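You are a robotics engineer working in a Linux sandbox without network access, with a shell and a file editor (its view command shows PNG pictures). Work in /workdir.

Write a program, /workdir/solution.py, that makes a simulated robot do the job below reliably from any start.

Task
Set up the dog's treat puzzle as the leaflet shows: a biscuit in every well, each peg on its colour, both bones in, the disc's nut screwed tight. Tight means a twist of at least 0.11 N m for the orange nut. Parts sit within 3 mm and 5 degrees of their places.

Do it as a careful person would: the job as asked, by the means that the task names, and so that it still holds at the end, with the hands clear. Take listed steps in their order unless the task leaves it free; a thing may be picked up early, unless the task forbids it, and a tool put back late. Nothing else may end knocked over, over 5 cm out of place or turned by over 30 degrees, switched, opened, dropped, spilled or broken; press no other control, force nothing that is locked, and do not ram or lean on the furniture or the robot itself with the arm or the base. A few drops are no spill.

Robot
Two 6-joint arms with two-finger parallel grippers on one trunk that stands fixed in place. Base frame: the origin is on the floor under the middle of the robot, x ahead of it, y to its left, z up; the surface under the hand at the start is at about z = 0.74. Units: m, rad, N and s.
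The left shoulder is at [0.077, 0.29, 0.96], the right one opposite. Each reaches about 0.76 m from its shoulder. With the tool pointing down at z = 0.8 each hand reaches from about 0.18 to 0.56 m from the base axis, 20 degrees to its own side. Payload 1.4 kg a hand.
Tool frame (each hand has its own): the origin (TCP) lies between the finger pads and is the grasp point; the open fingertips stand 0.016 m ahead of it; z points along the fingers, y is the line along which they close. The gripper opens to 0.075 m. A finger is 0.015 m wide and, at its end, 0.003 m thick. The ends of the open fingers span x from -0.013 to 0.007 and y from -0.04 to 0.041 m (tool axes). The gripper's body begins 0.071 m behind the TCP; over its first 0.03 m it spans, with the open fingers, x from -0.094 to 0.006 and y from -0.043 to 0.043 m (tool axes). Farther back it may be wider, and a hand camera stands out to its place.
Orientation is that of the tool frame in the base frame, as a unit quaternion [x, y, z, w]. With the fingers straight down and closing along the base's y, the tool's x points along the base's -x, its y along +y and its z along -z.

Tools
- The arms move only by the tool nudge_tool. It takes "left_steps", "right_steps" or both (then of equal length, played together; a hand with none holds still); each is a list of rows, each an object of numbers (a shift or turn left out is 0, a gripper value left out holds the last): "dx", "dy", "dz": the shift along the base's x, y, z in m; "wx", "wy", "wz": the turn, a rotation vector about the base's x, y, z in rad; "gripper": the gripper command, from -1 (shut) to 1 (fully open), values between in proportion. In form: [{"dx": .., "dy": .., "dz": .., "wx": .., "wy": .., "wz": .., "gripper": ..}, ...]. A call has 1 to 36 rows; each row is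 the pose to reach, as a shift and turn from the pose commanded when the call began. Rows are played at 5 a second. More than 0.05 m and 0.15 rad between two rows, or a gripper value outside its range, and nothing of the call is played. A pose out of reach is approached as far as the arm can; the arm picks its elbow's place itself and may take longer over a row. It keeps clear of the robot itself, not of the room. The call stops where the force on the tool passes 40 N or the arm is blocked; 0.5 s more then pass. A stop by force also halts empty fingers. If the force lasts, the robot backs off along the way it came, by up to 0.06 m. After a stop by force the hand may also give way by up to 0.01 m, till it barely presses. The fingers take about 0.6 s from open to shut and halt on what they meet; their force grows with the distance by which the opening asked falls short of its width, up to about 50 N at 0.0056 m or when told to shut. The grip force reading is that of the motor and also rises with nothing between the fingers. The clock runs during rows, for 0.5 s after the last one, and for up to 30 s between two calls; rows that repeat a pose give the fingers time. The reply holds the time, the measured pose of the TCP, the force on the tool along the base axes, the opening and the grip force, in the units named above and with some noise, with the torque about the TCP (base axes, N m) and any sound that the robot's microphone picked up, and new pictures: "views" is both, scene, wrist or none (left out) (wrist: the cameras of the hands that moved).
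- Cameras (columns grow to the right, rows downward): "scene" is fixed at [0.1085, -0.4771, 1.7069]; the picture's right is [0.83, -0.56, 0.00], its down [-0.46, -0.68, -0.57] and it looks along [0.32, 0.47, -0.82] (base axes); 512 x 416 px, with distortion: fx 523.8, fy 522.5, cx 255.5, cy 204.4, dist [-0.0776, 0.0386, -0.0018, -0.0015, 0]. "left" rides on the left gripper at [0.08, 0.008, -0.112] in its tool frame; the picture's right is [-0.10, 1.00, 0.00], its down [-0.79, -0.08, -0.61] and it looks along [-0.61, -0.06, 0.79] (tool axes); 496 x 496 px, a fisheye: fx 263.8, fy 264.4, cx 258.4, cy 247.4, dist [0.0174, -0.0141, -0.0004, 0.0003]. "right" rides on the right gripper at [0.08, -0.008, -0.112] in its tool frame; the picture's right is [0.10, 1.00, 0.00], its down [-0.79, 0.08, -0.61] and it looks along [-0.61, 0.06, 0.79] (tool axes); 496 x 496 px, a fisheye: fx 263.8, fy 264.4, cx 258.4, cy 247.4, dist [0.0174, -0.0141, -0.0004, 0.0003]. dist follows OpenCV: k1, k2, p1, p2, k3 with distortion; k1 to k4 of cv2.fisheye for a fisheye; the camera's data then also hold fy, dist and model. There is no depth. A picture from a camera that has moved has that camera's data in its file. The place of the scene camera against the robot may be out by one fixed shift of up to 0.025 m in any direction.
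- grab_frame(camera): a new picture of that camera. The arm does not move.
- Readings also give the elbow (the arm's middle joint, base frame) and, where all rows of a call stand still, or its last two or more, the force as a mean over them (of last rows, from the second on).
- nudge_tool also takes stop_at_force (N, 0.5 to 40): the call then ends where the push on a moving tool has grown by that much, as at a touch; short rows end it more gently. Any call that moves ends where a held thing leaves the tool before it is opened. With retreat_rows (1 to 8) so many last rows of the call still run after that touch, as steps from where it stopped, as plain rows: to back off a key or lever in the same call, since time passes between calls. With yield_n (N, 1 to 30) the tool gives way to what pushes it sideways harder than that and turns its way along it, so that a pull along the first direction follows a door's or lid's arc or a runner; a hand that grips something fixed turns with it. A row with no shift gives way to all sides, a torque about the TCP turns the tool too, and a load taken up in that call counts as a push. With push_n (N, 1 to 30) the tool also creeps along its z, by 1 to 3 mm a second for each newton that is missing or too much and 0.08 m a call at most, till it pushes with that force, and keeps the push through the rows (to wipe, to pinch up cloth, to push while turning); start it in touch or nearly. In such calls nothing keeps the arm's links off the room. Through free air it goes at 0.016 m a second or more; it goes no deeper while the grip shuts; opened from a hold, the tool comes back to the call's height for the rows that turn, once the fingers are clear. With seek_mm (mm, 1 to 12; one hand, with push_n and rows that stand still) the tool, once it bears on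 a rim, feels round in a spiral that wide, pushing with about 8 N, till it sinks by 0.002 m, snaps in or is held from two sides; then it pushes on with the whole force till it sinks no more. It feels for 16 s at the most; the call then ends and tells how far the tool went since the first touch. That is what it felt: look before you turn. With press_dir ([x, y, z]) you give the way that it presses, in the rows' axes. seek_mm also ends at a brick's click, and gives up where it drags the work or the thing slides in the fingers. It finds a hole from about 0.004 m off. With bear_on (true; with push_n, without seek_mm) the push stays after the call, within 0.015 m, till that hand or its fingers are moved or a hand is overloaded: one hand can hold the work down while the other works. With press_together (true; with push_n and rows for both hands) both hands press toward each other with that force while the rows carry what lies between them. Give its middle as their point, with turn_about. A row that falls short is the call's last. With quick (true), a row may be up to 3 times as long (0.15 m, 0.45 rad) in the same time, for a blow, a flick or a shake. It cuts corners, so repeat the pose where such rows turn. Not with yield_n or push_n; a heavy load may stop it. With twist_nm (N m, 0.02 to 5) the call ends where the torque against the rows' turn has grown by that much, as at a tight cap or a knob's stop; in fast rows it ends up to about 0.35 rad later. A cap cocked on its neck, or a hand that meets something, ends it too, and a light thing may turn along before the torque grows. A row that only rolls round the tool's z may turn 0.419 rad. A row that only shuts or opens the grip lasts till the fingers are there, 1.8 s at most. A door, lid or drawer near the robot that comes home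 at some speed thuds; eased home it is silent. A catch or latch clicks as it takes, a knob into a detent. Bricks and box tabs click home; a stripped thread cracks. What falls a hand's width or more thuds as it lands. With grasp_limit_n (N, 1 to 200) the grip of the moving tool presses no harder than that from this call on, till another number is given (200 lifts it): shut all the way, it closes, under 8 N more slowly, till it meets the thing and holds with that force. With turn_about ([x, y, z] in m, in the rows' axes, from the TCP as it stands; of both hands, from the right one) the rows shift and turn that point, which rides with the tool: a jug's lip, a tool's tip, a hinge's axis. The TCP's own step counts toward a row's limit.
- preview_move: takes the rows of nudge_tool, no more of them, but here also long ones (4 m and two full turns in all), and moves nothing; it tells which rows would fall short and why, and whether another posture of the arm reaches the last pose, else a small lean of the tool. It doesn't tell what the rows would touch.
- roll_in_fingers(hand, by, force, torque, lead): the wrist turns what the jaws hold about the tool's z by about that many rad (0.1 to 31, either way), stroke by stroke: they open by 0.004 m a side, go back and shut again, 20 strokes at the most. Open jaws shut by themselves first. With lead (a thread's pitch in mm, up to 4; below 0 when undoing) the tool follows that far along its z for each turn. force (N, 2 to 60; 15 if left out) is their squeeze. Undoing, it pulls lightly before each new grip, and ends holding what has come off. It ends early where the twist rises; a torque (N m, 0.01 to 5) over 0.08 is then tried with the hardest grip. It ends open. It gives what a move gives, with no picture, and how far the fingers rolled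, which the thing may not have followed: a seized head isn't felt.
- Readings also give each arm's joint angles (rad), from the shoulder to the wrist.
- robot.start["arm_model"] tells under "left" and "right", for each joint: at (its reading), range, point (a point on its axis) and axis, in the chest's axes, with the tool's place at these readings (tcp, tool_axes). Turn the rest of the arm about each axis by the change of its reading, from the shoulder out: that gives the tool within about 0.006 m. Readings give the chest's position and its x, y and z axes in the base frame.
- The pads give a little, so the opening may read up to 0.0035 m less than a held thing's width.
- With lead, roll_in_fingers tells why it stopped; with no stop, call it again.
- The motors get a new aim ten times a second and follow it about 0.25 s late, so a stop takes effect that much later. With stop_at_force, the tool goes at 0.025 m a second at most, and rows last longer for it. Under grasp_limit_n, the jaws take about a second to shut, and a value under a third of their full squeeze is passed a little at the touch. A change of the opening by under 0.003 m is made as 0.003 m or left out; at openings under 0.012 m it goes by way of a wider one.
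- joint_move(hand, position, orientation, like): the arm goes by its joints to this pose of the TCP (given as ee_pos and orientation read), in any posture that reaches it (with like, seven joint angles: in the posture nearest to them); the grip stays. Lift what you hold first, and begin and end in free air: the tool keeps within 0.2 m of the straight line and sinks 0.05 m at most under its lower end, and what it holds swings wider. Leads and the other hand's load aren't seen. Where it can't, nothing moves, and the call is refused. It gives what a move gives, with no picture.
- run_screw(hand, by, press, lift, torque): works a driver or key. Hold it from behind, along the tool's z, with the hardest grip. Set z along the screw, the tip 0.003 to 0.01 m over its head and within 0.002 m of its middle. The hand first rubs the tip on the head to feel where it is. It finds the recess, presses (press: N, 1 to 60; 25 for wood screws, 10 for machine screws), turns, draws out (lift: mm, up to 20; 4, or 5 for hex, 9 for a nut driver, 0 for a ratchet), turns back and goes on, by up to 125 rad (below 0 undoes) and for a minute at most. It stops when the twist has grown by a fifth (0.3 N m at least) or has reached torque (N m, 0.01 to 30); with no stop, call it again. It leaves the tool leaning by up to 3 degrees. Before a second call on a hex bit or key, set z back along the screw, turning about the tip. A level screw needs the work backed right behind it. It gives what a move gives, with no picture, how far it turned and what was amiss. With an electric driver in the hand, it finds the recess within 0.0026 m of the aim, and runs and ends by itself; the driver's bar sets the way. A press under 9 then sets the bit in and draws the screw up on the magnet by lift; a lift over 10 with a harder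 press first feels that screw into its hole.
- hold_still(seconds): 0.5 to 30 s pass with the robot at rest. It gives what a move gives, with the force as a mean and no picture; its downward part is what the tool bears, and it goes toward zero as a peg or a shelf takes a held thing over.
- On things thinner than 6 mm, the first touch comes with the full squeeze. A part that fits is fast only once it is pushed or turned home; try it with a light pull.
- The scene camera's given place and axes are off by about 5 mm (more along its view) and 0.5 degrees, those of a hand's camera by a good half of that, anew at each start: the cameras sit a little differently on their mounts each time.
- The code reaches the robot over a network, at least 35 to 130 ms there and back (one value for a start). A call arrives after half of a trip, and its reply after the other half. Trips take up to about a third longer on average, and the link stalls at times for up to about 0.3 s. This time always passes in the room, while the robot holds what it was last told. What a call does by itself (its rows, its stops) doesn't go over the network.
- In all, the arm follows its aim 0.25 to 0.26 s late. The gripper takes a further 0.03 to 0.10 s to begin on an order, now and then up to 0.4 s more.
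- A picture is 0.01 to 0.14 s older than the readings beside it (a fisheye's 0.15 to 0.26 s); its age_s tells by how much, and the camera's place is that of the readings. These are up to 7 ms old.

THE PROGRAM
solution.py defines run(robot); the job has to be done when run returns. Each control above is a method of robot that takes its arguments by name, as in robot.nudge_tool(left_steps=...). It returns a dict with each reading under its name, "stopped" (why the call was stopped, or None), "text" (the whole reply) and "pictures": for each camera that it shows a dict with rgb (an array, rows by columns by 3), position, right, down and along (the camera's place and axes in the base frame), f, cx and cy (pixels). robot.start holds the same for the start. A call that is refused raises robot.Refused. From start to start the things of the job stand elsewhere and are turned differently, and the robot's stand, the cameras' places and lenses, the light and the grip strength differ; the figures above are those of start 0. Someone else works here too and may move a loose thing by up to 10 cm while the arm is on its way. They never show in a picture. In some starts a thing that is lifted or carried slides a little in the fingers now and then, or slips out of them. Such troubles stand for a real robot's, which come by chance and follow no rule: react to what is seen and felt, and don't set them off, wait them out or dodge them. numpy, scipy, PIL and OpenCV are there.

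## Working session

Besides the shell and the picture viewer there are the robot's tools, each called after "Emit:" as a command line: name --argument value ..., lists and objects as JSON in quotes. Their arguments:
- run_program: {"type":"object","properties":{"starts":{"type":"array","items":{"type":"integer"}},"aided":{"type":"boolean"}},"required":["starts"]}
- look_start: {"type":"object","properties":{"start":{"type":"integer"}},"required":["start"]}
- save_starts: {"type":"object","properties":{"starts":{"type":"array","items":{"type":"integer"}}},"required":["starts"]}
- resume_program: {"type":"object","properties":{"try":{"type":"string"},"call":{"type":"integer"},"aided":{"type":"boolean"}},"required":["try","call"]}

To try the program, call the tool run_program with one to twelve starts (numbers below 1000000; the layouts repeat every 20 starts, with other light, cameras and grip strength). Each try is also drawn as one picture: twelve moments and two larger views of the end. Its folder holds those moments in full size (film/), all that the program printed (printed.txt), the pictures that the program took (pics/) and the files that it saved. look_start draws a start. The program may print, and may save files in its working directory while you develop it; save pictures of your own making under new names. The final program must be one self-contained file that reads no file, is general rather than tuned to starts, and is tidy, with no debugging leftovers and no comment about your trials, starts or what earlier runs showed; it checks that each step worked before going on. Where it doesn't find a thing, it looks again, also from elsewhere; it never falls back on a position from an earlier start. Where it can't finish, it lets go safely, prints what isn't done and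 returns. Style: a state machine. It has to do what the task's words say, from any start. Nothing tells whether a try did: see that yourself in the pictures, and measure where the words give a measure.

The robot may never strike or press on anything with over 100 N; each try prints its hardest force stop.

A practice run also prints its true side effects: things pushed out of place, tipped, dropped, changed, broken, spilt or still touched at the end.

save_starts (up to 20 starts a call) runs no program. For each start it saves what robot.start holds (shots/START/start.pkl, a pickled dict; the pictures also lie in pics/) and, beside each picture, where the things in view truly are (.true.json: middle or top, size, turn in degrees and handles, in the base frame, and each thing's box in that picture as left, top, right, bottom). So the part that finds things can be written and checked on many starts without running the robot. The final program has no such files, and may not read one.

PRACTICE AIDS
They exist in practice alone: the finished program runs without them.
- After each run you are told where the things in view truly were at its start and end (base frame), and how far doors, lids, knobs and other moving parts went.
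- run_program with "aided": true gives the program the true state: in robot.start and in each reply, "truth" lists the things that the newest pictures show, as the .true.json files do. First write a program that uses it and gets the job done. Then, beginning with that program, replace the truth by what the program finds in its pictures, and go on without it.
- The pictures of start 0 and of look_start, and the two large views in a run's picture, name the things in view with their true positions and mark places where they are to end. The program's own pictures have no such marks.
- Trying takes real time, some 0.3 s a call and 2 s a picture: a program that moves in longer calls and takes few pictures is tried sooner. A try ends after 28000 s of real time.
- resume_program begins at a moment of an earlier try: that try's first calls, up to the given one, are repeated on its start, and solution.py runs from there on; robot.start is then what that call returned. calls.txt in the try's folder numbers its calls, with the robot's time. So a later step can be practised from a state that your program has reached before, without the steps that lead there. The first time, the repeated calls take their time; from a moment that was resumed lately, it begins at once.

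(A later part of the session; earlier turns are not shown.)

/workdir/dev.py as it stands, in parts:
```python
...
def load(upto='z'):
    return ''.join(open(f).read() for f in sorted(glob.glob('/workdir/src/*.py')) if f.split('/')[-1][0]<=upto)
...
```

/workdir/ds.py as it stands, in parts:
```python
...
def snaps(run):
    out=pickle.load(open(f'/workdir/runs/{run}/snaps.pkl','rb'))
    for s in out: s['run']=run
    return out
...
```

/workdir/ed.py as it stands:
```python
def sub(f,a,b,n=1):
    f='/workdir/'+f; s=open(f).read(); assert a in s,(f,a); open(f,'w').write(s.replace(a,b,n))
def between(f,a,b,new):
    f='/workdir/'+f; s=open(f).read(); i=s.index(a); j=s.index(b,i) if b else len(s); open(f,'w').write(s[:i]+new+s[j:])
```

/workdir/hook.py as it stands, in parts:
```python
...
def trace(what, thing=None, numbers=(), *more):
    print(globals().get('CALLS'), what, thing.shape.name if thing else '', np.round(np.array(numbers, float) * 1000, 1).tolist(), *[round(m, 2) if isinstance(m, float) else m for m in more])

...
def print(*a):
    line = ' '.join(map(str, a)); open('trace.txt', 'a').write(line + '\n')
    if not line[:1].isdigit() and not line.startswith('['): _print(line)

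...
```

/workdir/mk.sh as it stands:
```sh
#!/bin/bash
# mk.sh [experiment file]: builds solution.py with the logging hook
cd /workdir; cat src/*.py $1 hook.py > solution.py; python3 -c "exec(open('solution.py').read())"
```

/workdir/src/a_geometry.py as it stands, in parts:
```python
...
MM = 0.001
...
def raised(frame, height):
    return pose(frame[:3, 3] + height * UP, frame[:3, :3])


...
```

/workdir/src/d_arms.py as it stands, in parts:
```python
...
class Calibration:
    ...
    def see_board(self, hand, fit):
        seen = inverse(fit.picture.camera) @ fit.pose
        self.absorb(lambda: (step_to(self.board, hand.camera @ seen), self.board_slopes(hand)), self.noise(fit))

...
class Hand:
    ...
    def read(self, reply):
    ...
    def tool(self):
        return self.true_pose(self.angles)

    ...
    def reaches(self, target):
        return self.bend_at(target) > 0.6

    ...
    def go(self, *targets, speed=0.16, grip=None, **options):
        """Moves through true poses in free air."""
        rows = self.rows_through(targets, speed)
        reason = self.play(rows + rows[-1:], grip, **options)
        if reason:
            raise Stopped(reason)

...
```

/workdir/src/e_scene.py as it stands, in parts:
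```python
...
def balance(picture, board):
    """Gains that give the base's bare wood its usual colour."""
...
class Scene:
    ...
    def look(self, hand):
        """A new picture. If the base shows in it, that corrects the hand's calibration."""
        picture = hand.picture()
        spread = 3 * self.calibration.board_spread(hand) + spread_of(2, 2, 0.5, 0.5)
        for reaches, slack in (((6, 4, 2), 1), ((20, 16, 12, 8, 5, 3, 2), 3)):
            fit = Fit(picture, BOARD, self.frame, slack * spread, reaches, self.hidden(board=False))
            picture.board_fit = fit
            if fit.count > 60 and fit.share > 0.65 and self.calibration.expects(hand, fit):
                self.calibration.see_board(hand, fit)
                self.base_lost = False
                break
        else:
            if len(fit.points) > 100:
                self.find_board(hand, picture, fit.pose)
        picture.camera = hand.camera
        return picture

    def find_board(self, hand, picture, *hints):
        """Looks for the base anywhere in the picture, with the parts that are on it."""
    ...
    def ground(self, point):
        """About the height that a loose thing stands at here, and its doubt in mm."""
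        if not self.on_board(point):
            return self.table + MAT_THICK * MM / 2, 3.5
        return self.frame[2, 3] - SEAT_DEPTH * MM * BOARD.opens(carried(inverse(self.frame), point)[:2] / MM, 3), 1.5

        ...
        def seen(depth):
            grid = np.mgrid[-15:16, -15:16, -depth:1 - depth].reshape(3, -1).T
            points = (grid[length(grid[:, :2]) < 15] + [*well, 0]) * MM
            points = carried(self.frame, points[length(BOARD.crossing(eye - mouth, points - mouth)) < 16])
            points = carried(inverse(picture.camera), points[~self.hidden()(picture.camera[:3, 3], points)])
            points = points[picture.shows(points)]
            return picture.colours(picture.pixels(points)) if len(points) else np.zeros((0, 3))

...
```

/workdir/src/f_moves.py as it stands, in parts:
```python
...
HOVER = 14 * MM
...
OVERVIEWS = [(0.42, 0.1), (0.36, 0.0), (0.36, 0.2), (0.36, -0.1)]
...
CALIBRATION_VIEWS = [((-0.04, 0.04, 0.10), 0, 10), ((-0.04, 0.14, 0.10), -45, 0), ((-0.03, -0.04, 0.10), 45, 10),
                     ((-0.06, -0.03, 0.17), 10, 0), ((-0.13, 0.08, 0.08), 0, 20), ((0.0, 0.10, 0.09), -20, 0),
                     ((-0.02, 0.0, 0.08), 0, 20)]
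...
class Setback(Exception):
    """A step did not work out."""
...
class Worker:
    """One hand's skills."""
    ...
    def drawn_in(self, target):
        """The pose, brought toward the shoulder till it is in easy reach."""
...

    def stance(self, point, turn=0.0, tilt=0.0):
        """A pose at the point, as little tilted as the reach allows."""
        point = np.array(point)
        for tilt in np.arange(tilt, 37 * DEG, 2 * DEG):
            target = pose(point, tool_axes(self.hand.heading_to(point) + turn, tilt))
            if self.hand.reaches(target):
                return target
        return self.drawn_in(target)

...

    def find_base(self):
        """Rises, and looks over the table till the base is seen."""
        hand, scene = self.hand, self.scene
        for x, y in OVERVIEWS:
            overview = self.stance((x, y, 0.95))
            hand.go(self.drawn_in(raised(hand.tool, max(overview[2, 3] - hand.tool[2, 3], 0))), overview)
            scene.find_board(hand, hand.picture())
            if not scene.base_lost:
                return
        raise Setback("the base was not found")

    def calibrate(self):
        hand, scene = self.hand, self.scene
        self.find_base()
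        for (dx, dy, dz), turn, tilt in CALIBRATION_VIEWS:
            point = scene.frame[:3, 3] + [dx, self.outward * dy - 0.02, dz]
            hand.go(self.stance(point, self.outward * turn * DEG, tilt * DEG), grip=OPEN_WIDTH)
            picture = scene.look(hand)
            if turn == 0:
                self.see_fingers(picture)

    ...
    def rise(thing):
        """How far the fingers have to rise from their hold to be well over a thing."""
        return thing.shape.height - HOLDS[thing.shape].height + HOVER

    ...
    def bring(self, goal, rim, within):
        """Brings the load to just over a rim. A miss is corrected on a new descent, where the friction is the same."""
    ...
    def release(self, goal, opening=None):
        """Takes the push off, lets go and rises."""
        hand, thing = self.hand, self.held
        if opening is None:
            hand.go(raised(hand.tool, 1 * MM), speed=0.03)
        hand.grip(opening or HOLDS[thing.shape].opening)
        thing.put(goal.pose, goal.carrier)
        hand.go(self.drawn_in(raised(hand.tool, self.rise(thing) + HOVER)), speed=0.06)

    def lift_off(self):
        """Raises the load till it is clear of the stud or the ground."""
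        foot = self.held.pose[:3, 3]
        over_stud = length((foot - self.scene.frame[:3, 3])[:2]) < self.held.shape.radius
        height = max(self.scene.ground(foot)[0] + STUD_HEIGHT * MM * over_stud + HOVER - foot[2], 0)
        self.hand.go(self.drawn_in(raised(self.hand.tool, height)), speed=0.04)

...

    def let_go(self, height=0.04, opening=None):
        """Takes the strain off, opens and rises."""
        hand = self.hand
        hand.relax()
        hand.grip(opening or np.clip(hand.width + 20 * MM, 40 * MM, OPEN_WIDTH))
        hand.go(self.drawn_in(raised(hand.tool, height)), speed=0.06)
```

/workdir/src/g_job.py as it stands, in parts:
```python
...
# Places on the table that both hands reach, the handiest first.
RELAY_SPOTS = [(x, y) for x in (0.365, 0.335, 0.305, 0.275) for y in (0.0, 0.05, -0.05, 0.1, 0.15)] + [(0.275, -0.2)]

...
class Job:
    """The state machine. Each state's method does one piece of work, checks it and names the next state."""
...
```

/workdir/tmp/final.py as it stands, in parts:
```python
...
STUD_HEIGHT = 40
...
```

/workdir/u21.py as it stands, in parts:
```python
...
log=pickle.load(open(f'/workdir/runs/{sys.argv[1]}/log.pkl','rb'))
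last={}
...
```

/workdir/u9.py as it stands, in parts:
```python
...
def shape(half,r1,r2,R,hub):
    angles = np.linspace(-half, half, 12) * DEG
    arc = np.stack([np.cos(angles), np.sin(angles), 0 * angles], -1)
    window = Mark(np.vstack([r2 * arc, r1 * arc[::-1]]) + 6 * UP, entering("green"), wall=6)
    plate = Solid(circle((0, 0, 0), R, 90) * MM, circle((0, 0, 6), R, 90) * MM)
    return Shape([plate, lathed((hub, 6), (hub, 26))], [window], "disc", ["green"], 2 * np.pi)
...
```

View /workdir/runs/034_start39/film.png

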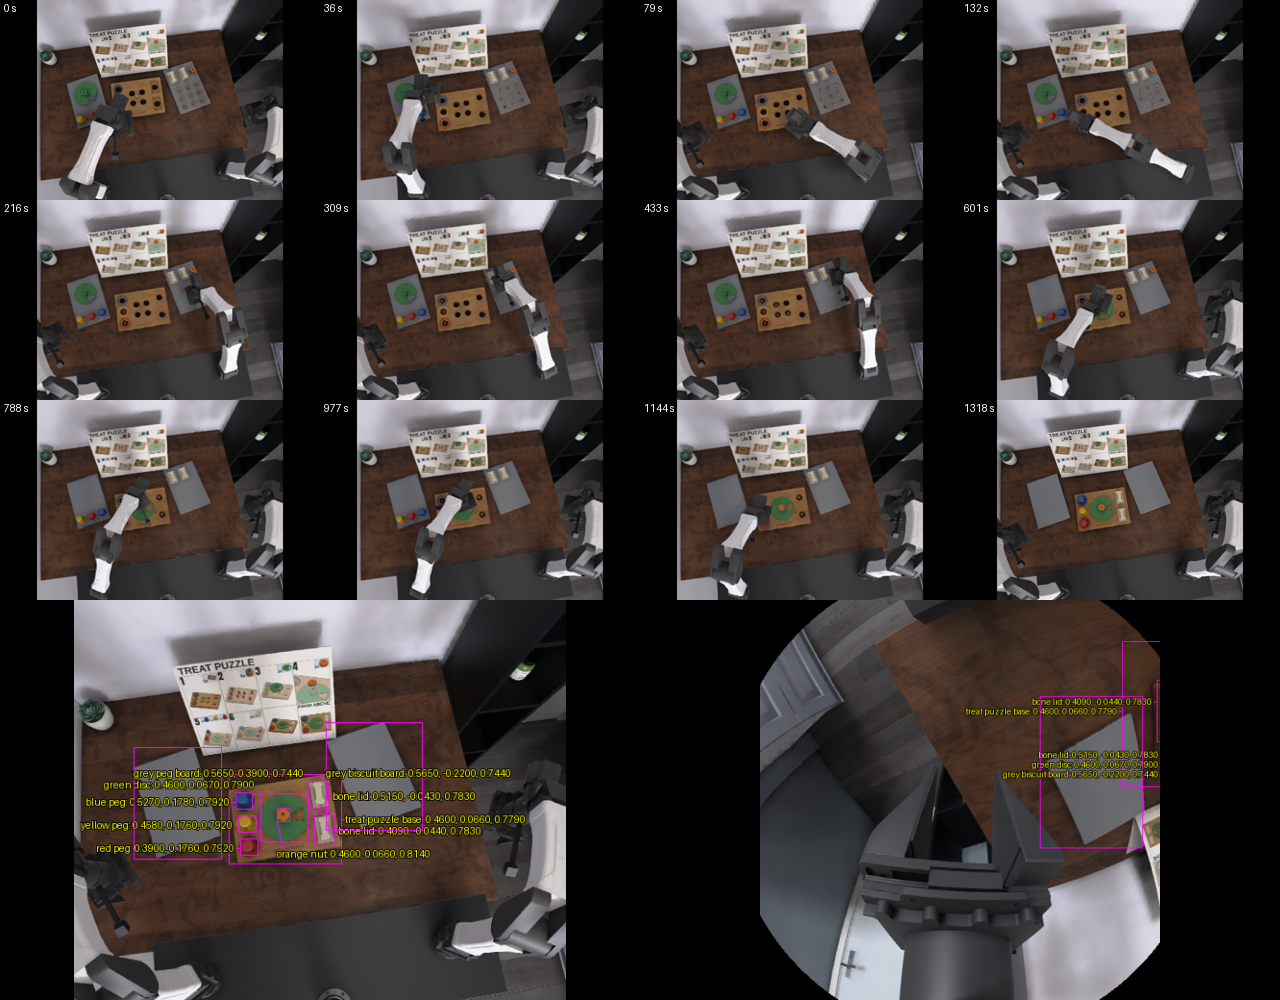

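```bash
cd /workdir && cat > x9.py <<'EOF'

def run(robot):
    import itertools
    job = Job(robot); scene = job.scene
    spots = itertools.cycle([(0.275, 0.0), (0.275, -0.2), (0.275, 0.15), (0.275, -0.05)])
    free_spot = job.free_spot
    def forced(thing):
        globals()['RELAY_SPOTS'] = [next(spots)]
        return free_spot(thing)
    job.free_spot = forced
    sign = 1 if robot.start['left_ft_force'][0] > 0 else -1
    shifts = {('biscuit', 2): (-0.08, 0.02 * sign, 0, 0.1), ('biscuit', 6): (-0.012, 0.01 * sign, 0, 0), ('disc', 1): (-0.05, -0.03 * sign, 0, -0.05),
              ('nut', 1): (-0.03, 0.02 * sign, 0, 0), ('red peg', 1): (-0.06, 0.02, 0, 0), ('bone', 2): (-0.04, -0.03, 0, 0.05)}
    counts = collections.Counter(); bring = Worker.bring
    def shifted(self, goal, rim, within):
        counts[goal.shape.name] += 1
        shift = shifts.get((goal.shape.name, counts[goal.shape.name]))
        if shift:
            scene.calibration.values[-4:] += shift; trace('SHIFT', goal, shift)
        return bring(self, goal, rim, within)
    Worker.bring = shifted
    job.run()
EOF
./mk.sh x9.py
```

```text
(no output)
```

Emit:
run_program --starts '[5,12]' --aided true

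```text
start 5: the program ran to its end; ended at 2088 s after 1122 calls; force stops 0; side effects: none; picture: runs/035_start5/film.png
truly, at the start (base frame, m): treat puzzle base middle [0.53, 0.085, 0.779], turned -90.0 degrees; dog biscuit middle [0.44, -0.196, 0.757], turned -167.0 degrees; dog biscuit middle [0.453, -0.25, 0.757], turned -127.0 degrees; dog biscuit middle [0.466, -0.305, 0.757], turned -87.0 degrees; dog biscuit middle [0.492, -0.186, 0.757], turned -47.0 degrees; dog biscuit middle [0.505, -0.241, 0.757], turned -7.0 degrees; dog biscuit middle [0.518, -0.295, 0.757], turned 33.0 degrees; dog biscuit middle [0.544, -0.177, 0.757], turned 73.0 degrees; dog biscuit middle [0.557, -0.231, 0.757], turned 113.0 degrees; dog biscuit middle [0.57, -0.286, 0.757], turned 153.0 degrees; red peg middle [0.462, 0.368, 0.769], turned -168.0 degrees; yellow peg middle [0.449, 0.433, 0.769], turned -168.0 degrees; blue peg middle [0.476, 0.303, 0.769], turned -168.0 degrees; bone lid middle [0.634, -0.145, 0.76], turned -77.0 degrees; bone lid middle [0.651, -0.218, 0.76], turned -77.0 degrees; green disc middle [0.609, 0.399, 0.761], turned -138.0 degrees
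truly, at the end (base frame, m): treat puzzle base middle [0.53, 0.085, 0.779], turned -90.0 degrees; dog biscuit middle [0.596, 0.196, 0.758], turned -126.0 degrees; dog biscuit middle [0.531, 0.196, 0.758], turned -111.0 degrees; dog biscuit middle [0.479, -0.026, 0.758], turned -53.0 degrees; dog biscuit middle [0.466, 0.195, 0.758], turned 31.0 degrees; dog biscuit middle [0.581, -0.026, 0.758], turned 60.0 degrees; dog biscuit middle [0.5, 0.055, 0.758], turned 144.0 degrees; red peg middle [0.462, 0.368, 0.769], turned -168.0 degrees; yellow peg middle [0.449, 0.433, 0.769], turned -168.0 degrees; blue peg middle [0.476, 0.303, 0.769], turned -168.0 degrees; bone lid middle [0.634, -0.145, 0.76], turned -77.0 degrees; bone lid middle [0.651, -0.218, 0.76], turned -77.0 degrees; green disc middle [0.53, 0.086, 0.79], turned -172.0 degrees; orange nut middle [0.665, -0.277, 0.758], turned -167.0 degrees; grey peg board middle [0.565, 0.39, 0.744], turned -78.0 degrees; grey biscuit board middle [0.565, -0.225, 0.744], turned -77.0 degrees
None state  [] CALIBRATE
Setback at a biscuit in every well: out of reach
Setback at the disc on its stud: the disc is not in its place
Setback at the disc on its stud: the disc is not where it was
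Setback at the disc on its stud: the disc is not where it was
Setback at the disc on its stud: the disc is not where it was
Setback at the disc on its stud: the disc is not where it was
Setback at the disc on its stud: the disc is not where it was
Setback at the disc on its stud: the disc is not where it was
Setback at the disc on its stud: the disc is not where it was
Setback at the disc on its stud: the disc is not where it was
Setback at the disc on its stud: the disc is not where it was
Setback at the disc on its stud: the disc is not where it was
Not done: the disc on its stud; the disc's window toward the bones; the nut on the stud; the nut screwed tight; each peg on its colour; both bones in; the disc set straight; the last check

start 12: the program ran to its end; ended at 30 s after 23 calls; force stops 0; side effects: none; picture: runs/035_start12/film.png
truly, at the start (base frame, m): treat puzzle base middle [0.53, 0.085, 0.779], turned -90.0 degrees; dog biscuit middle [0.434, -0.215, 0.757], turned -168.0 degrees; dog biscuit middle [0.445, -0.27, 0.757], turned -128.0 degrees; dog biscuit middle [0.457, -0.325, 0.757], turned -88.0 degrees; dog biscuit middle [0.486, -0.207, 0.757], turned -48.0 degrees; dog biscuit middle [0.498, -0.262, 0.757], turned -8.0 degrees; dog biscuit middle [0.509, -0.317, 0.757], turned 32.0 degrees; dog biscuit middle [0.539, -0.199, 0.757], turned 72.0 degrees; dog biscuit middle [0.55, -0.254, 0.757], turned 112.0 degrees; dog biscuit middle [0.562, -0.308, 0.757], turned 152.0 degrees; red peg middle [0.464, 0.394, 0.769], turned -168.0 degrees; yellow peg middle [0.45, 0.458, 0.769], turned -168.0 degrees; blue peg middle [0.479, 0.329, 0.769], turned -168.0 degrees; bone lid middle [0.629, -0.17, 0.76], turned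 -78.0 degrees; bone lid middle [0.644, -0.243, 0.76], turned -78.0 degrees; green disc middle [0.611, 0.426, 0.761], turned -138.0 degrees
truly, at the end (base frame, m): treat puzzle base middle [0.53, 0.085, 0.779], turned -90.0 degrees; dog biscuit middle [0.434, -0.215, 0.757], turned -168.0 degrees; dog biscuit middle [0.445, -0.27, 0.757], turned -128.0 degrees; dog biscuit middle [0.457, -0.325, 0.757], turned -88.0 degrees; dog biscuit middle [0.486, -0.207, 0.757], turned -48.0 degrees; dog biscuit middle [0.498, -0.262, 0.757], turned -8.0 degrees; dog biscuit middle [0.509, -0.317, 0.757], turned 32.0 degrees; dog biscuit middle [0.539, -0.199, 0.757], turned 72.0 degrees; dog biscuit middle [0.55, -0.254, 0.757], turned 112.0 degrees; dog biscuit middle [0.562, -0.308, 0.757], turned 152.0 degrees; red peg middle [0.464, 0.394, 0.769], turned -168.0 degrees; yellow peg middle [0.45, 0.458, 0.769], turned -168.0 degrees; blue peg middle [0.479, 0.329, 0.769], turned -168.0 degrees; bone lid middle [0.629, -0.17, 0.76], turned -78.0 degrees; bone lid middle [0.644, -0.243, 0.76], turned -78.0 degrees; green disc middle [0.611, 0.426, 0.761], turned -138.0 degrees
None state  [] CALIBRATE
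Setback at finding the base: a pose is out of reach
Setback while letting go: a pose is out of reach
Setback at finding the base: a pose is out of reach
Setback while letting go: a pose is out of reach
Setback at finding the base: a pose is out of reach
Setback while letting go: a pose is out of reach
Setback at finding the base: a pose is out of reach
Setback while letting go: a pose is out of reach
Setback at finding the base: a pose is out of reach
Setback while letting go: a pose is out of reach
Setback at finding the base: a pose is out of reach
Setback while letting go: a pose is out of reach
Setback at finding the base: a pose is out of reach
Setback while letting go: a pose is out of reach
Setback at finding the base: a pose is out of reach
Setback while letting go: a pose is out of reach
Setback at finding the base: a pose is out of reach
Setback while letting go: a pose is out of reach
Setback at finding the base: a pose is out of reach
Setback while letting go: a pose is out of reach
Setback at finding the base: a pose is out of reach
Setback while letting go: a pose is out of reach
Not done: finding the base; a biscuit in every well; the disc on its stud; the disc's window toward the bones; the nut on the stud; the nut screwed tight; each peg on its colour; both bones in; the disc set straight; the last check
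```

```bash
cd /workdir; grep -v -e settle -e width -e state -e 'load ' -e fits -e 'take ' -e lower runs/035_start5/trace.txt | cut -c1-150 | head -130
```

```text
4 board  [541.5, 61.2, 795.5] 0.94 528 False
38 board  [530.8, 68.1, 770.2] 0.98 578 False
68 plan biscuit [445.9, -194.0, 744.5] left [-52.0, 34.0, 40.0, 41.0]
89 bring biscuit [-0.7, 1.6, -2.4, -5.1, 11.1, 3.3] [ 0.  -0.3 -1.8]
95 well  [] (68, 110) 662 47 377 269
95 plan biscuit [495.2, -186.0, 748.8] right [15.0, 10.0, 40.0, 40.0]
117 plan biscuit [274.2, 1.7, 742.4] left [-54.0, 10.0, 40.0, 40.0]
129 SHIFT biscuit [-80.0, -20.0, 0.0, 100.0]
132 board  [435.2, 70.8, 782.2] 0.1 65 True
135 board  [533.4, 85.0, 779.0] 0.93 485 False
142 bring biscuit [-0.6, -0.4, 0.5, -5.1, -0.1, 0.9] [ 0.  -0.3 -3.5]
148 well  [] (-68, 110) 691 41 541 251
148 plan biscuit [472.8, -276.8, 749.2] right [63.0, 10.0, 40.0, -38.0]
173 plan biscuit [276.3, -200.0, 742.2] left [-67.0, 18.0, 40.0, 54.0]
193 bring biscuit [-0.8, 0.4, -1.2, -6.4, -2.7, 7.4] [ 0.  -0.3 -3.2]
199 well  [] (0, 110) 687 42 513 287
199 plan biscuit [549.8, -173.6, 748.2] right [14.0, 34.0, 40.0, 29.0]
222 bring biscuit [-0.2, -1.7, -2.9, 1.2, 1.5, 2.9] [-0.1  0.6 -0.9]
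228 well  [] (-30, 30) 446 52 43 28
228 plan biscuit [508.5, -241.1, 751.0] right [7.0, 10.0, 40.0, 57.0]
254 plan biscuit [278.1, 150.5, 741.9] left [-34.0, 12.0, 40.0, 14.0]
Setback at a biscuit in every well: out of reach
272 plan biscuit [277.5, 148.8, 741.7] left [-75.0, 12.0, 40.0, 55.0]
295 bring biscuit [2.0, 0.4, 1.3, -8.3, -18.4, 6.4] [-0.4 -0.5  0.1]
299 bring biscuit [2.1, -1.2, 5.7, -10.8, -18.6, -1.1] [ 1.4 -0.2  1.3]
303 bring biscuit [-1.8, -0.4, -0.9, -1.8, 4.9, -4.0] [ 2.5 -0.8  4.2]
309 well  [] (30, 30) 584 45 326 168
309 plan biscuit [562.5, -231.1, 750.2] right [8.0, 26.0, 40.0, 31.0]
323 SHIFT biscuit [-12.0, -10.0, 0.0, 0.0]
326 board  [535.2, 85.0, 779.6] 0.98 735 False
330 bring biscuit [0.7, 1.6, -1.3, -3.3, 0.2, -0.1] [-1.4 -0.5 -2.3]
336 well  [] (-30, -30) 499 51 135 67
336 plan biscuit [574.6, -286.3, 750.7] right [2.0, 36.0, 40.0, 34.0]
355 bring biscuit [-1.7, 1.1, -3.4, -6.6, 7.4, 2.4] [ 0.  -1.5 -2.1]
359 bring biscuit [1.0, 0.3, 2.0, 4.8, -5.6, -2.4] [-1.5 -0.4 -5.1]
365 well  [] (30, -30) 408 48 1 0
365 plan biscuit [522.1, -295.5, 751.1] right [1.0, 32.0, 40.0, 27.0]
386 bring biscuit [-0.1, 1.0, -1.0, -1.2, 6.8, 6.8] [-1.  -0.7 -3. ]
392 well  [] (52, -110) 612 44 169 72
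392 plan biscuit [469.9, -304.8, 750.9] right [-1.0, 12.0, 40.0, 34.0]
409 bring biscuit [-0.8, 1.4, 0.5, -0.4, -4.6, 4.3] [-1.  -0.7 -3.7]
417 well  [] (-52, -110) 675 47 437 237
417 plan disc [614.8, 398.3, 750.2] left [10.0, 18.0, 56.0, -34.0]
430 SHIFT disc [-50.0, 30.0, 0.0, -50.0]
433 board  [534.9, 85.0, 779.2] 0.97 487 False
440 bring disc [-0.1, -0.9, -1.8, 4.5, 11.3, 1.1] [ 2.5 -0.8  3.5]
445 board  [534.7, 85.1, 779.2] 0.63 528 True
445 sink disc [-0.3, -0.6, -0.5, 6.1, 12.4, -0.2] [0.21, 0.05, 0.59]
451 sits disc [] None
454 sits disc [] None
457 sits disc [] None
460 sits disc [] None
Setback at the disc on its stud: the disc is not in its place
469 board  [534.4, 86.0, 779.3] 0.63 559 True
472 board  [534.5, 85.7, 778.9] 0.63 465 True
475 board  [534.1, 84.8, 779.9] 0.62 590 True
475 sits disc [] None
478 board  [534.4, 84.9, 779.5] 0.6 575 True
478 sits disc [] None
481 sits disc [] None
484 board  [533.7, 84.5, 779.3] 0.62 541 True
484 sits disc [] None
487 board  [534.9, 84.6, 780.0] 0.62 464 True
490 board  [534.0, 85.5, 779.6] 0.62 452 True
493 board  [535.7, 83.8, 777.4] 0.54 85 True
499 board  [542.0, 79.4, 775.7] 0.44 56 True
502 board  [533.3, 84.0, 778.8] 0.56 263 True
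505 board  [533.9, 84.2, 779.7] 0.5 255 True
508 board  [548.8, 73.4, 765.1] 0.41 132 True
514 board  [518.5, 108.7, 830.9] 0.44 118 True
521 plan disc [536.1, 87.0, 778.4] left [-24.0, 12.0, 56.0, -0.0]
Setback at the disc on its stud: the disc is not where it was
531 board  [534.3, 85.1, 779.8] 0.62 513 True
534 board  [534.2, 85.5, 779.1] 0.62 550 True
537 board  [534.0, 84.4, 779.3] 0.63 465 True
540 board  [534.3, 84.9, 780.0] 0.62 591 True
540 sits disc [] None
543 board  [534.4, 85.1, 779.6] 0.61 585 True
543 sits disc [] None
546 board  [534.3, 85.0, 779.4] 0.65 538 True
546 sits disc [] None
549 board  [534.3, 84.8, 779.6] 0.61 534 True
549 sits disc [] None
552 board  [535.1, 84.7, 780.0] 0.61 449 True
555 board  [534.1, 85.4, 779.7] 0.62 459 True
558 board  [535.9, 84.2, 777.8] 0.55 86 True
564 board  [542.2, 80.4, 776.9] 0.43 56 True
567 board  [533.4, 83.7, 779.6] 0.57 268 True
570 board  [534.3, 84.4, 780.0] 0.49 249 True
573 board  [550.2, 72.1, 763.8] 0.41 133 True
579 board  [534.9, 84.5, 778.8] 0.56 156 True
586 plan disc [535.3, 86.1, 779.2] left [-24.0, 12.0, 56.0, -0.0]
Setback at the disc on its stud: the disc is not where it was
596 board  [534.1, 85.0, 779.3] 0.62 509 True
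599 board  [534.5, 85.7, 779.1] 0.63 556 True
602 board  [534.1, 83.9, 778.8] 0.62 462 True
605 board  [534.7, 85.0, 779.9] 0.61 588 True
605 sits disc [] None
608 board  [534.4, 85.0, 779.6] 0.59 567 True
608 sits disc [] None
611 board  [534.1, 84.4, 779.4] 0.65 536 True
611 sits disc [] None
614 board  [534.4, 84.5, 779.7] 0.61 533 True
614 sits disc [] None
617 board  [535.0, 84.6, 779.7] 0.61 457 True
620 board  [533.8, 85.1, 779.6] 0.62 450 True
623 board  [535.6, 83.8, 777.6] 0.55 85 True
629 board  [543.6, 80.0, 775.8] 0.42 55 True
632 board  [533.7, 83.6, 779.2] 0.57 263 True
635 board  [534.3, 84.8, 779.5] 0.5 254 True
638 board  [547.2, 75.1, 766.4] 0.4 127 True
644 board  [519.9, 108.1, 830.3] 0.45 122 True
651 plan disc [535.5, 86.0, 779.1] left [-24.0, 12.0, 56.0, -0.0]
Setback at the disc on its stud: the disc is not where it was
661 board  [534.6, 84.7, 779.6] 0.62 500 True
664 board  [534.0, 84.4, 779.3] 0.63 564 True
667 board  [534.4, 83.8, 779.4] 0.61 459 True
670 board  [534.6, 84.8, 779.8] 0.62 593 True
670 sits disc [] None
673 board  [534.5, 85.0, 779.5] 0.59 535 True
673 sits disc [] None
676 board  [534.5, 84.9, 779.3] 0.65 540 True
676 sits disc [] None
679 board  [534.5, 84.7, 779.4] 0.6 511 True
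679 sits disc [] None
682 board  [535.3, 84.7, 780.1] 0.62 432 True
685 board  [534.5, 85.6, 779.5] 0.61 423 True
688 board  [507.6, 105.5, 814.3] 0.47 76 True
694 board  [542.5, 79.9, 776.1] 0.42 53 True
697 board  [533.7, 84.6, 779.3] 0.58 248 True
```

```bash
cd /workdir && python3 - <<'EOF'
import pickle,glob,numpy as np
text=''.join(open(f).read() for f in sorted(glob.glob('src/*.py')))
g={'__name__':'s'}; exec(text,g); g['trace']=lambda *a:None
class R: pass
for s in range(20):
    r=R(); r.start=pickle.load(open(f'shots/{s}/start.pkl','rb')); r.Refused=Exception
    job=g['Job'](r)
    print(s,[(w.hand.tool[:3,3].round(2).tolist(),w.hand.angles.round(2).tolist(),w.hand.reaches(w.hand.tool)) for w in job.workers if not w.hand.reaches(w.hand.tool) or w.hand.tool[2,3]<0.93])
print(job.workers[0].hand.arm.limits)
EOF
```

```text
0 []
1 []
2 []
3 []
4 []
5 []
6 []
7 []
8 [([0.27, -0.46, 1.02], [-0.58, 0.1, 1.57, 1.46, 1.58, -0.57], False)]
9 [([0.27, -0.46, 1.03], [-0.57, 0.09, 1.55, 1.49, 1.58, -0.57], False)]
10 []
11 []
12 [([0.3, 0.16, 1.02], [0.48, 0.18, 1.5, 1.48, 1.57, 0.48], False)]
13 []
14 []
15 []
16 [([0.26, 0.1, 1.02], [0.69, 0.14, 1.54, 1.46, 1.56, 0.69], False)]
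17 [([0.27, -0.46, 1.03], [-0.58, 0.09, 1.55, 1.48, 1.59, -0.57], False)]
18 []
19 []
[[-2.58309  3.01942]
 [-1.53589  2.05949]
 [ 0.03491  3.05433]
 [-1.53589  1.53589]
 [ 0.03491  3.10669]
 [-2.05949  2.05949]]
```

```bash
cd /workdir && python3 - <<'EOF'
import pickle,numpy as np
S=pickle.load(open('runs/035_start5/snaps.pkl','rb')); last={}
for s in S:
    g=tuple(np.round(s['gains'],2))
    if last.get(s['side'])!=g: print(s['call'],s['side'],g); last[s['side']]=g
L=pickle.load(open('runs/035_start5/log.pkl','rb'))
for i,(n,kw,r) in enumerate(L):
    if 'out of reach' in r.get('text','') or r.get('stopped'): print(i,n,r.get('stopped'),r['text'][:420].replace('\n',' | '), r['left_ee_pos'],r['left_joint angles'])
EOF
cat u21.py; python3 u21.py 035_start5 "dog biscuit" | head -30
```

```text
6 left (np.float64(1.08), np.float64(1.11), np.float64(1.15))
40 right (np.float64(1.13), np.float64(1.17), np.float64(1.21))
137 left (np.float64(1.16), np.float64(1.2), np.float64(1.22))
325 right (np.float64(1.24), np.float64(1.29), np.float64(1.27))
432 left (np.float64(2.15), np.float64(1.1), np.float64(1.17))
259 nudge_tool None time: 503.6 | left_ee_pos: [0.2663, 0.1317, 0.7795] | left_orientation: [0.31, 0.938, -0.047, 0.149] | left_ft_force: [-0.1, 1.2, 1.2] | left_torque: [0.0, 0.03, -0.03] | left_width: 0.0403 | left_grasp_force: 0.1 | left_joint angles: [0.689, 0.213, 0.0, 2.492, 0.124, 1.592, 0.049] | left_elbow: [0.118, 0.2521, 1.2178] | left hand out of reach, approached as far as the arm can: row 3 (row 3: the arm would meet the robot's body; short  [0.2663, 0.1317, 0.7795] [0.689, 0.213, 0.0, 2.492, 0.124, 1.592, 0.049]
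import pickle,sys,numpy as np
log=pickle.load(open(f'/workdir/runs/{sys.argv[1]}/log.pkl','rb'))
last={}
for i,(n,kw,r) in enumerate(log):
    for t in r.get('truth') or []:
        if any(k in t['name'] for k in sys.argv[2:]):
            key=t['name']+('' if 'bone' not in t['name'] else str(t['centre'][1]<-0.18))
            v=(tuple(t['centre']),t['yaw'],t['tilt'])
            if last.get(key)!=v: print(i,key,v); last[key]=v
0 dog biscuit ((0.44, -0.196, 0.757), -167.0, 0)
0 dog biscuit ((0.453, -0.25, 0.757), -127.0, 0)
0 dog biscuit ((0.466, -0.305, 0.757), -87.0, 0)
0 dog biscuit ((0.492, -0.186, 0.757), -47.0, 0)
0 dog biscuit ((0.505, -0.241, 0.757), -7.0, 0)
0 dog biscuit ((0.518, -0.295, 0.757), 33.0, 0)
0 dog biscuit ((0.544, -0.177, 0.757), 73.0, 0)
0 dog biscuit ((0.557, -0.231, 0.757), 113.0, 0)
0 dog biscuit ((0.57, -0.286, 0.757), 153.0, 0)
1 dog biscuit ((0.44, -0.196, 0.757), -167.0, 0)
1 dog biscuit ((0.453, -0.25, 0.757), -127.0, 0)
1 dog biscuit ((0.466, -0.305, 0.757), -87.0, 0)
1 dog biscuit ((0.492, -0.186, 0.757), -47.0, 0)
1 dog biscuit ((0.505, -0.241, 0.757), -7.0, 0)
1 dog biscuit ((0.518, -0.295, 0.757), 33.0, 0)
1 dog biscuit ((0.544, -0.177, 0.757), 73.0, 0)
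1 dog biscuit ((0.557, -0.231, 0.757), 113.0, 0)
1 dog biscuit ((0.57, -0.286, 0.757), 153.0, 0)
2 dog biscuit ((0.44, -0.196, 0.757), -167.0, 0)
2 dog biscuit ((0.453, -0.25, 0.757), -127.0, 0)
2 dog biscuit ((0.466, -0.305, 0.757), -87.0, 0)
2 dog biscuit ((0.492, -0.186, 0.757), -47.0, 0)
2 dog biscuit ((0.505, -0.241, 0.757), -7.0, 0)
2 dog biscuit ((0.518, -0.295, 0.757), 33.0, 0)
2 dog biscuit ((0.544, -0.177, 0.757), 73.0, 0)
2 dog biscuit ((0.557, -0.231, 0.757), 113.0, 0)
2 dog biscuit ((0.57, -0.286, 0.757), 153.0, 0)
3 dog biscuit ((0.44, -0.196, 0.757), -167.0, 0)
3 dog biscuit ((0.453, -0.25, 0.757), -127.0, 0)
3 dog biscuit ((0.466, -0.305, 0.757), -87.0, 0)Traceback (most recent call last):
  File "/workdir/u21.py", line 9, in <module>
    if last.get(key)!=v: print(i,key,v); last[key]=v
                         ~~~~~^^^^^^^^^
BrokenPipeError: [Errno 32] Broken pipe
```

```bash
cd /workdir && python3 - <<'EOF'
import pickle,numpy as np
L=pickle.load(open('runs/035_start5/log.pkl','rb')); seen=set()
print(L[259][2]['text'][330:700])
for i,(n,kw,r) in enumerate(L[:175]):
    for t in r.get('truth') or []:
        k=tuple(t['centre'])
        if 'biscuit' in t['name'] and 'dog' in t['name'] and k[1]<-0.24 and k not in seen: seen.add(k); print(i,r['time'],k)
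from ed import *
sub('src/e_scene.py','''            calibration.see_board(hand, fit)
            hand.gains = hand.gains * balance(picture, fit.pose)
''','''            calibration.see_board(hand, fit)
        picture.camera = hand.camera
''')
between('src/f_moves.py','    def find_base(self):','        for (dx, dy, dz), turn, tilt in CALIBRATION_VIEWS','''    def find_base(self):
        """Looks over the table from high up. Returns a picture that shows the base."""
        hand, scene = self.hand, self.scene
        if hand.tool[2, 3] < 0.9:
            self.lift(0.9 - hand.tool[2, 3], speed=0.1)
        for x, y in OVERVIEWS:
            hand.go(self.stance((x, y, 0.95)))
            picture = hand.picture()
            scene.find_board(hand, picture)
            if not scene.base_lost:
                return picture
        raise Setback("the base was not found")

    def calibrate(self):
        hand, scene = self.hand, self.scene
        picture = self.find_base()
        hand.gains = hand.gains * balance(picture, scene.frame)
''')
sub('src/f_moves.py','''    def stance(self, point''','''    def lift(self, height, speed=0.06):
        self.hand.go(self.drawn_in(raised(self.hand.tool, height)), speed=speed)

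    def stance(self, point''')
sub('src/f_moves.py','''        hand.go(self.drawn_in(raised(hand.tool, self.rise(thing) + HOVER)), speed=0.06)''','''        self.lift(self.rise(thing) + HOVER)''')
sub('src/f_moves.py','''        height = max(self.scene.ground(foot)[0] + STUD_HEIGHT * MM * over_stud + HOVER - foot[2], 0)
        self.hand.go(self.drawn_in(raised(self.hand.tool, height)), speed=0.04)''','''        self.lift(max(self.scene.ground(foot)[0] + STUD_HEIGHT * MM * over_stud + HOVER - foot[2], 0), speed=0.04)''')
sub('src/f_moves.py','''    def let_go(self, height=0.04, opening=None):''','''    def let_go(self, opening=None):''')
sub('src/f_moves.py','''        hand.go(self.drawn_in(raised(hand.tool, height)), speed=0.06)''','''        self.lift(40 * MM)''')
sub('src/g_job.py','for y in (0.0, 0.05, -0.05, 0.1, 0.15)] + [(0.275, -0.2)]','for y in (0.0, 0.05, -0.05)] + [(0.305, -0.2)]')
EOF
grep -n "let_go\|drawn_in" src/*.py; sed -i 's/(0.275, 0.0), (0.275, -0.2), (0.275, 0.15), (0.275, -0.05)/(0.275, 0.05), (0.305, -0.2), (0.275, -0.05), (0.275, 0.0)/' x9.py; ./mk.sh x9.py
```

```text
pproached as far as the arm can: row 3 (row 3: the arm would meet the robot's body; short by 0.006 m and 0.0 rad)
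right_ee_pos: [0.2993, -0.4357, 0.9585]
right_orientation: [0.26, 0.965, 0.012, -0.025]
right_ft_force: [-0.8, 0.5, -0.7]
right_torque: [-0.01, -0.05, -0.05]
right_width: 0.0406
right_grasp_force: 0.1
right_joint angles: [-0.524, 0.232, 0.0, 1.663, 1.3, 1.
0 0.0 (0.453, -0.25, 0.757)
0 0.0 (0.466, -0.305, 0.757)
0 0.0 (0.505, -0.241, 0.757)
0 0.0 (0.518, -0.295, 0.757)
0 0.0 (0.57, -0.286, 0.757)
96 185.1 (0.469, -0.276, 0.757)
160 309.8 (0.468, -0.276, 0.757)
161 311.4 (0.466, -0.276, 0.774)
src/f_moves.py:66:    def drawn_in(self, target):
src/f_moves.py:76:        self.hand.go(self.drawn_in(raised(self.hand.tool, height)), speed=speed)
src/f_moves.py:85:        return self.drawn_in(target)
src/f_moves.py:110:        path = [self.drawn_in(raised(ways[k], heights[k] - ways[k][2, 3])) for k in corners
src/f_moves.py:455:        self.travel(self.drawn_in(raised(pinch(0, tilt), 45 * MM)), grip=HOLDS[DISC_RIM].opening)
src/f_moves.py:464:        self.let_go(opening=HOLDS[DISC_RIM].opening)
src/f_moves.py:466:    def let_go(self, opening=None):
src/g_job.py:81:            worker.let_go()
src/g_job.py:240:            worker.let_go()
src/g_job.py:263:                worker.let_go()
src/g_job.py:282:                    worker.let_go()
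```

Emit:
run_program --starts '[5,12]' --aided true

```text
start 5: the program ran to its end; ended at 1661 s after 947 calls; force stops 0; side effects: none; picture: runs/036_start5/film.png
truly, at the start (base frame, m): treat puzzle base middle [0.53, 0.085, 0.779], turned -90.0 degrees; dog biscuit middle [0.44, -0.196, 0.757], turned -167.0 degrees; dog biscuit middle [0.453, -0.25, 0.757], turned -127.0 degrees; dog biscuit middle [0.466, -0.305, 0.757], turned -87.0 degrees; dog biscuit middle [0.492, -0.186, 0.757], turned -47.0 degrees; dog biscuit middle [0.505, -0.241, 0.757], turned -7.0 degrees; dog biscuit middle [0.518, -0.295, 0.757], turned 33.0 degrees; dog biscuit middle [0.544, -0.177, 0.757], turned 73.0 degrees; dog biscuit middle [0.557, -0.231, 0.757], turned 113.0 degrees; dog biscuit middle [0.57, -0.286, 0.757], turned 153.0 degrees; red peg middle [0.462, 0.368, 0.769], turned -168.0 degrees; yellow peg middle [0.449, 0.433, 0.769], turned -168.0 degrees; blue peg middle [0.476, 0.303, 0.769], turned -168.0 degrees; bone lid middle [0.634, -0.145, 0.76], turned -77.0 degrees; bone lid middle [0.651, -0.218, 0.76], turned -77.0 degrees; green disc middle [0.609, 0.399, 0.761], turned -138.0 degrees
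truly, at the end (base frame, m): treat puzzle base middle [0.53, 0.085, 0.779], turned -90.0 degrees; red peg middle [0.462, 0.196, 0.792], turned 168.0 degrees; yellow peg middle [0.531, 0.195, 0.792], turned 160.0 degrees; blue peg middle [0.597, 0.196, 0.792], turned -180.0 degrees; bone lid middle [0.582, -0.024, 0.783], turned -90.0 degrees; bone lid middle [0.479, -0.024, 0.783], turned -90.0 degrees; green disc middle [0.53, 0.085, 0.79], turned -88.0 degrees; orange nut middle [0.53, 0.085, 0.814], turned -49.0 degrees; grey peg board middle [0.565, 0.39, 0.744], turned -78.0 degrees; grey biscuit board middle [0.565, -0.225, 0.744], turned -77.0 degrees
None state  [] CALIBRATE
Setback at a biscuit in every well: the biscuit is not where it was

start 12: the program ran to its end; ended at 1589 s after 870 calls; force stops 0; side effects: none; picture: runs/036_start12/film.png
truly, at the start (base frame, m): treat puzzle base middle [0.53, 0.085, 0.779], turned -90.0 degrees; dog biscuit middle [0.434, -0.215, 0.757], turned -168.0 degrees; dog biscuit middle [0.445, -0.27, 0.757], turned -128.0 degrees; dog biscuit middle [0.457, -0.325, 0.757], turned -88.0 degrees; dog biscuit middle [0.486, -0.207, 0.757], turned -48.0 degrees; dog biscuit middle [0.498, -0.262, 0.757], turned -8.0 degrees; dog biscuit middle [0.509, -0.317, 0.757], turned 32.0 degrees; dog biscuit middle [0.539, -0.199, 0.757], turned 72.0 degrees; dog biscuit middle [0.55, -0.254, 0.757], turned 112.0 degrees; dog biscuit middle [0.562, -0.308, 0.757], turned 152.0 degrees; red peg middle [0.464, 0.394, 0.769], turned -168.0 degrees; yellow peg middle [0.45, 0.458, 0.769], turned -168.0 degrees; blue peg middle [0.479, 0.329, 0.769], turned -168.0 degrees; bone lid middle [0.629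, -0.17, 0.76], turned -78.0 degrees; bone lid middle [0.644, -0.243, 0.76], turned -78.0 degrees; green disc middle [0.611, 0.426, 0.761], turned -138.0 degrees
truly, at the end (base frame, m): treat puzzle base middle [0.53, 0.085, 0.779], turned -90.0 degrees; red peg middle [0.462, 0.194, 0.792], turned 165.0 degrees; yellow peg middle [0.531, 0.194, 0.792], turned 158.0 degrees; blue peg middle [0.598, 0.194, 0.792], turned 177.0 degrees; bone lid middle [0.582, -0.025, 0.783], turned -90.0 degrees; bone lid middle [0.478, -0.025, 0.783], turned -90.0 degrees; green disc middle [0.531, 0.085, 0.79], turned -91.0 degrees; orange nut middle [0.53, 0.085, 0.814], turned -53.0 degrees; grey peg board middle [0.567, 0.416, 0.744], turned -78.0 degrees; grey biscuit board middle [0.558, -0.248, 0.744], turned -78.0 degrees
None state  [] CALIBRATE
```

```bash
cd /workdir; for s in 5 12; do echo == $s; grep -e SHIFT -e board -e Setback -e held -e 'plan nut' runs/036_start$s/trace.txt | cut -c1-120; done; grep -B8 -A3 Setback runs/036_start5/trace.txt | cut -c1-130
```

```text
== 5
4 board  [541.5, 61.2, 795.5] 0.94 528 False
38 board  [530.8, 68.2, 770.2] 0.98 577 False
Setback at a biscuit in every well: the biscuit is not where it was
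149 SHIFT biscuit [-80.0, -20.0, 0.0, 100.0]
152 board  [534.5, 84.8, 779.9] 0.86 220 False
322 SHIFT biscuit [-12.0, -10.0, 0.0, 0.0]
325 board  [534.5, 83.9, 779.5] 0.96 756 False
445 SHIFT disc [-50.0, 30.0, 0.0, -50.0]
448 board  [534.9, 85.3, 779.3] 0.97 495 False
523 plan nut [672.8, -276.9, 747.8] right [22.0, 36.0, 56.0, 36.0]
549 plan nut [275.7, 51.8, 741.0] left [-49.0, 12.0, 56.0, 75.0]
563 SHIFT nut [-30.0, -20.0, 0.0, 0.0]
566 board  [534.5, 85.5, 778.6] 0.95 711 False
724 held nut [] 0.37 0.25
822 SHIFT red peg [-60.0, 20.0, 0.0, 0.0]
825 board  [533.6, 84.5, 779.0] 0.86 179 False
892 SHIFT bone [-40.0, -30.0, 0.0, 50.0]
895 board  [533.4, 83.8, 780.2] 0.89 151 False
== 12
4 board  [529.0, 99.6, 773.0] 0.94 569 False
38 board  [536.7, 85.3, 776.1] 0.97 604 False
152 SHIFT biscuit [-80.0, 20.0, 0.0, 100.0]
155 board  [534.0, 83.8, 778.5] 0.85 262 False
315 SHIFT biscuit [-12.0, 10.0, 0.0, 0.0]
318 board  [533.5, 84.9, 778.7] 0.93 876 False
421 SHIFT disc [-50.0, -30.0, 0.0, -50.0]
424 board  [534.1, 83.9, 777.7] 0.98 435 False
464 plan nut [664.7, -301.4, 746.3] right [20.0, 32.0, 56.0, 39.0]
489 plan nut [277.4, 49.7, 739.9] left [-49.0, 22.0, 56.0, 74.0]
504 SHIFT nut [-30.0, 20.0, 0.0, 0.0]
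507 board  [534.0, 84.7, 777.9] 0.99 706 False
662 held nut [] 0.32 0.25
746 SHIFT red peg [-60.0, 20.0, 0.0, 0.0]
749 board  [471.5, 105.3, 797.1] 0.17 70 True
753 board  [533.3, 83.9, 778.2] 0.97 377 False
817 SHIFT bone [-40.0, -30.0, 0.0, 50.0]
820 board  [532.6, 83.2, 779.1] 0.83 161 False
90 fits biscuit [] 0.75 43 0.75 43
90 load biscuit [1.3, -0.4, 22.7] 0.66
90 bring biscuit [-1.0, -1.7, -0.4, -6.5, 9.5, -1.8] [-0.2  0.7 -4.4]
91 settle  [-0.8, -1.3, 0.9, -6.9, 1.8, -0.8] 0
91 lower biscuit [-0.9, -1.5, 0.9, -6.9, 1.8, -0.8] 0.01
96 well  [] (68, 110) 658 48 364 237
96 state  [] BISCUITS
96 plan biscuit [495.1, -184.9, 748.0] right [15.0, 10.0, 40.0, 44.0]
Setback at a biscuit in every well: the biscuit is not where it was
112 state  [] BISCUITS
112 plan biscuit [456.2, -252.4, 747.7] right [7.0, 10.0, 40.0, 15.0]
115 settle  [-1.1, 0.6, -0.5, -1.3, 7.4, 2.6] 0
```

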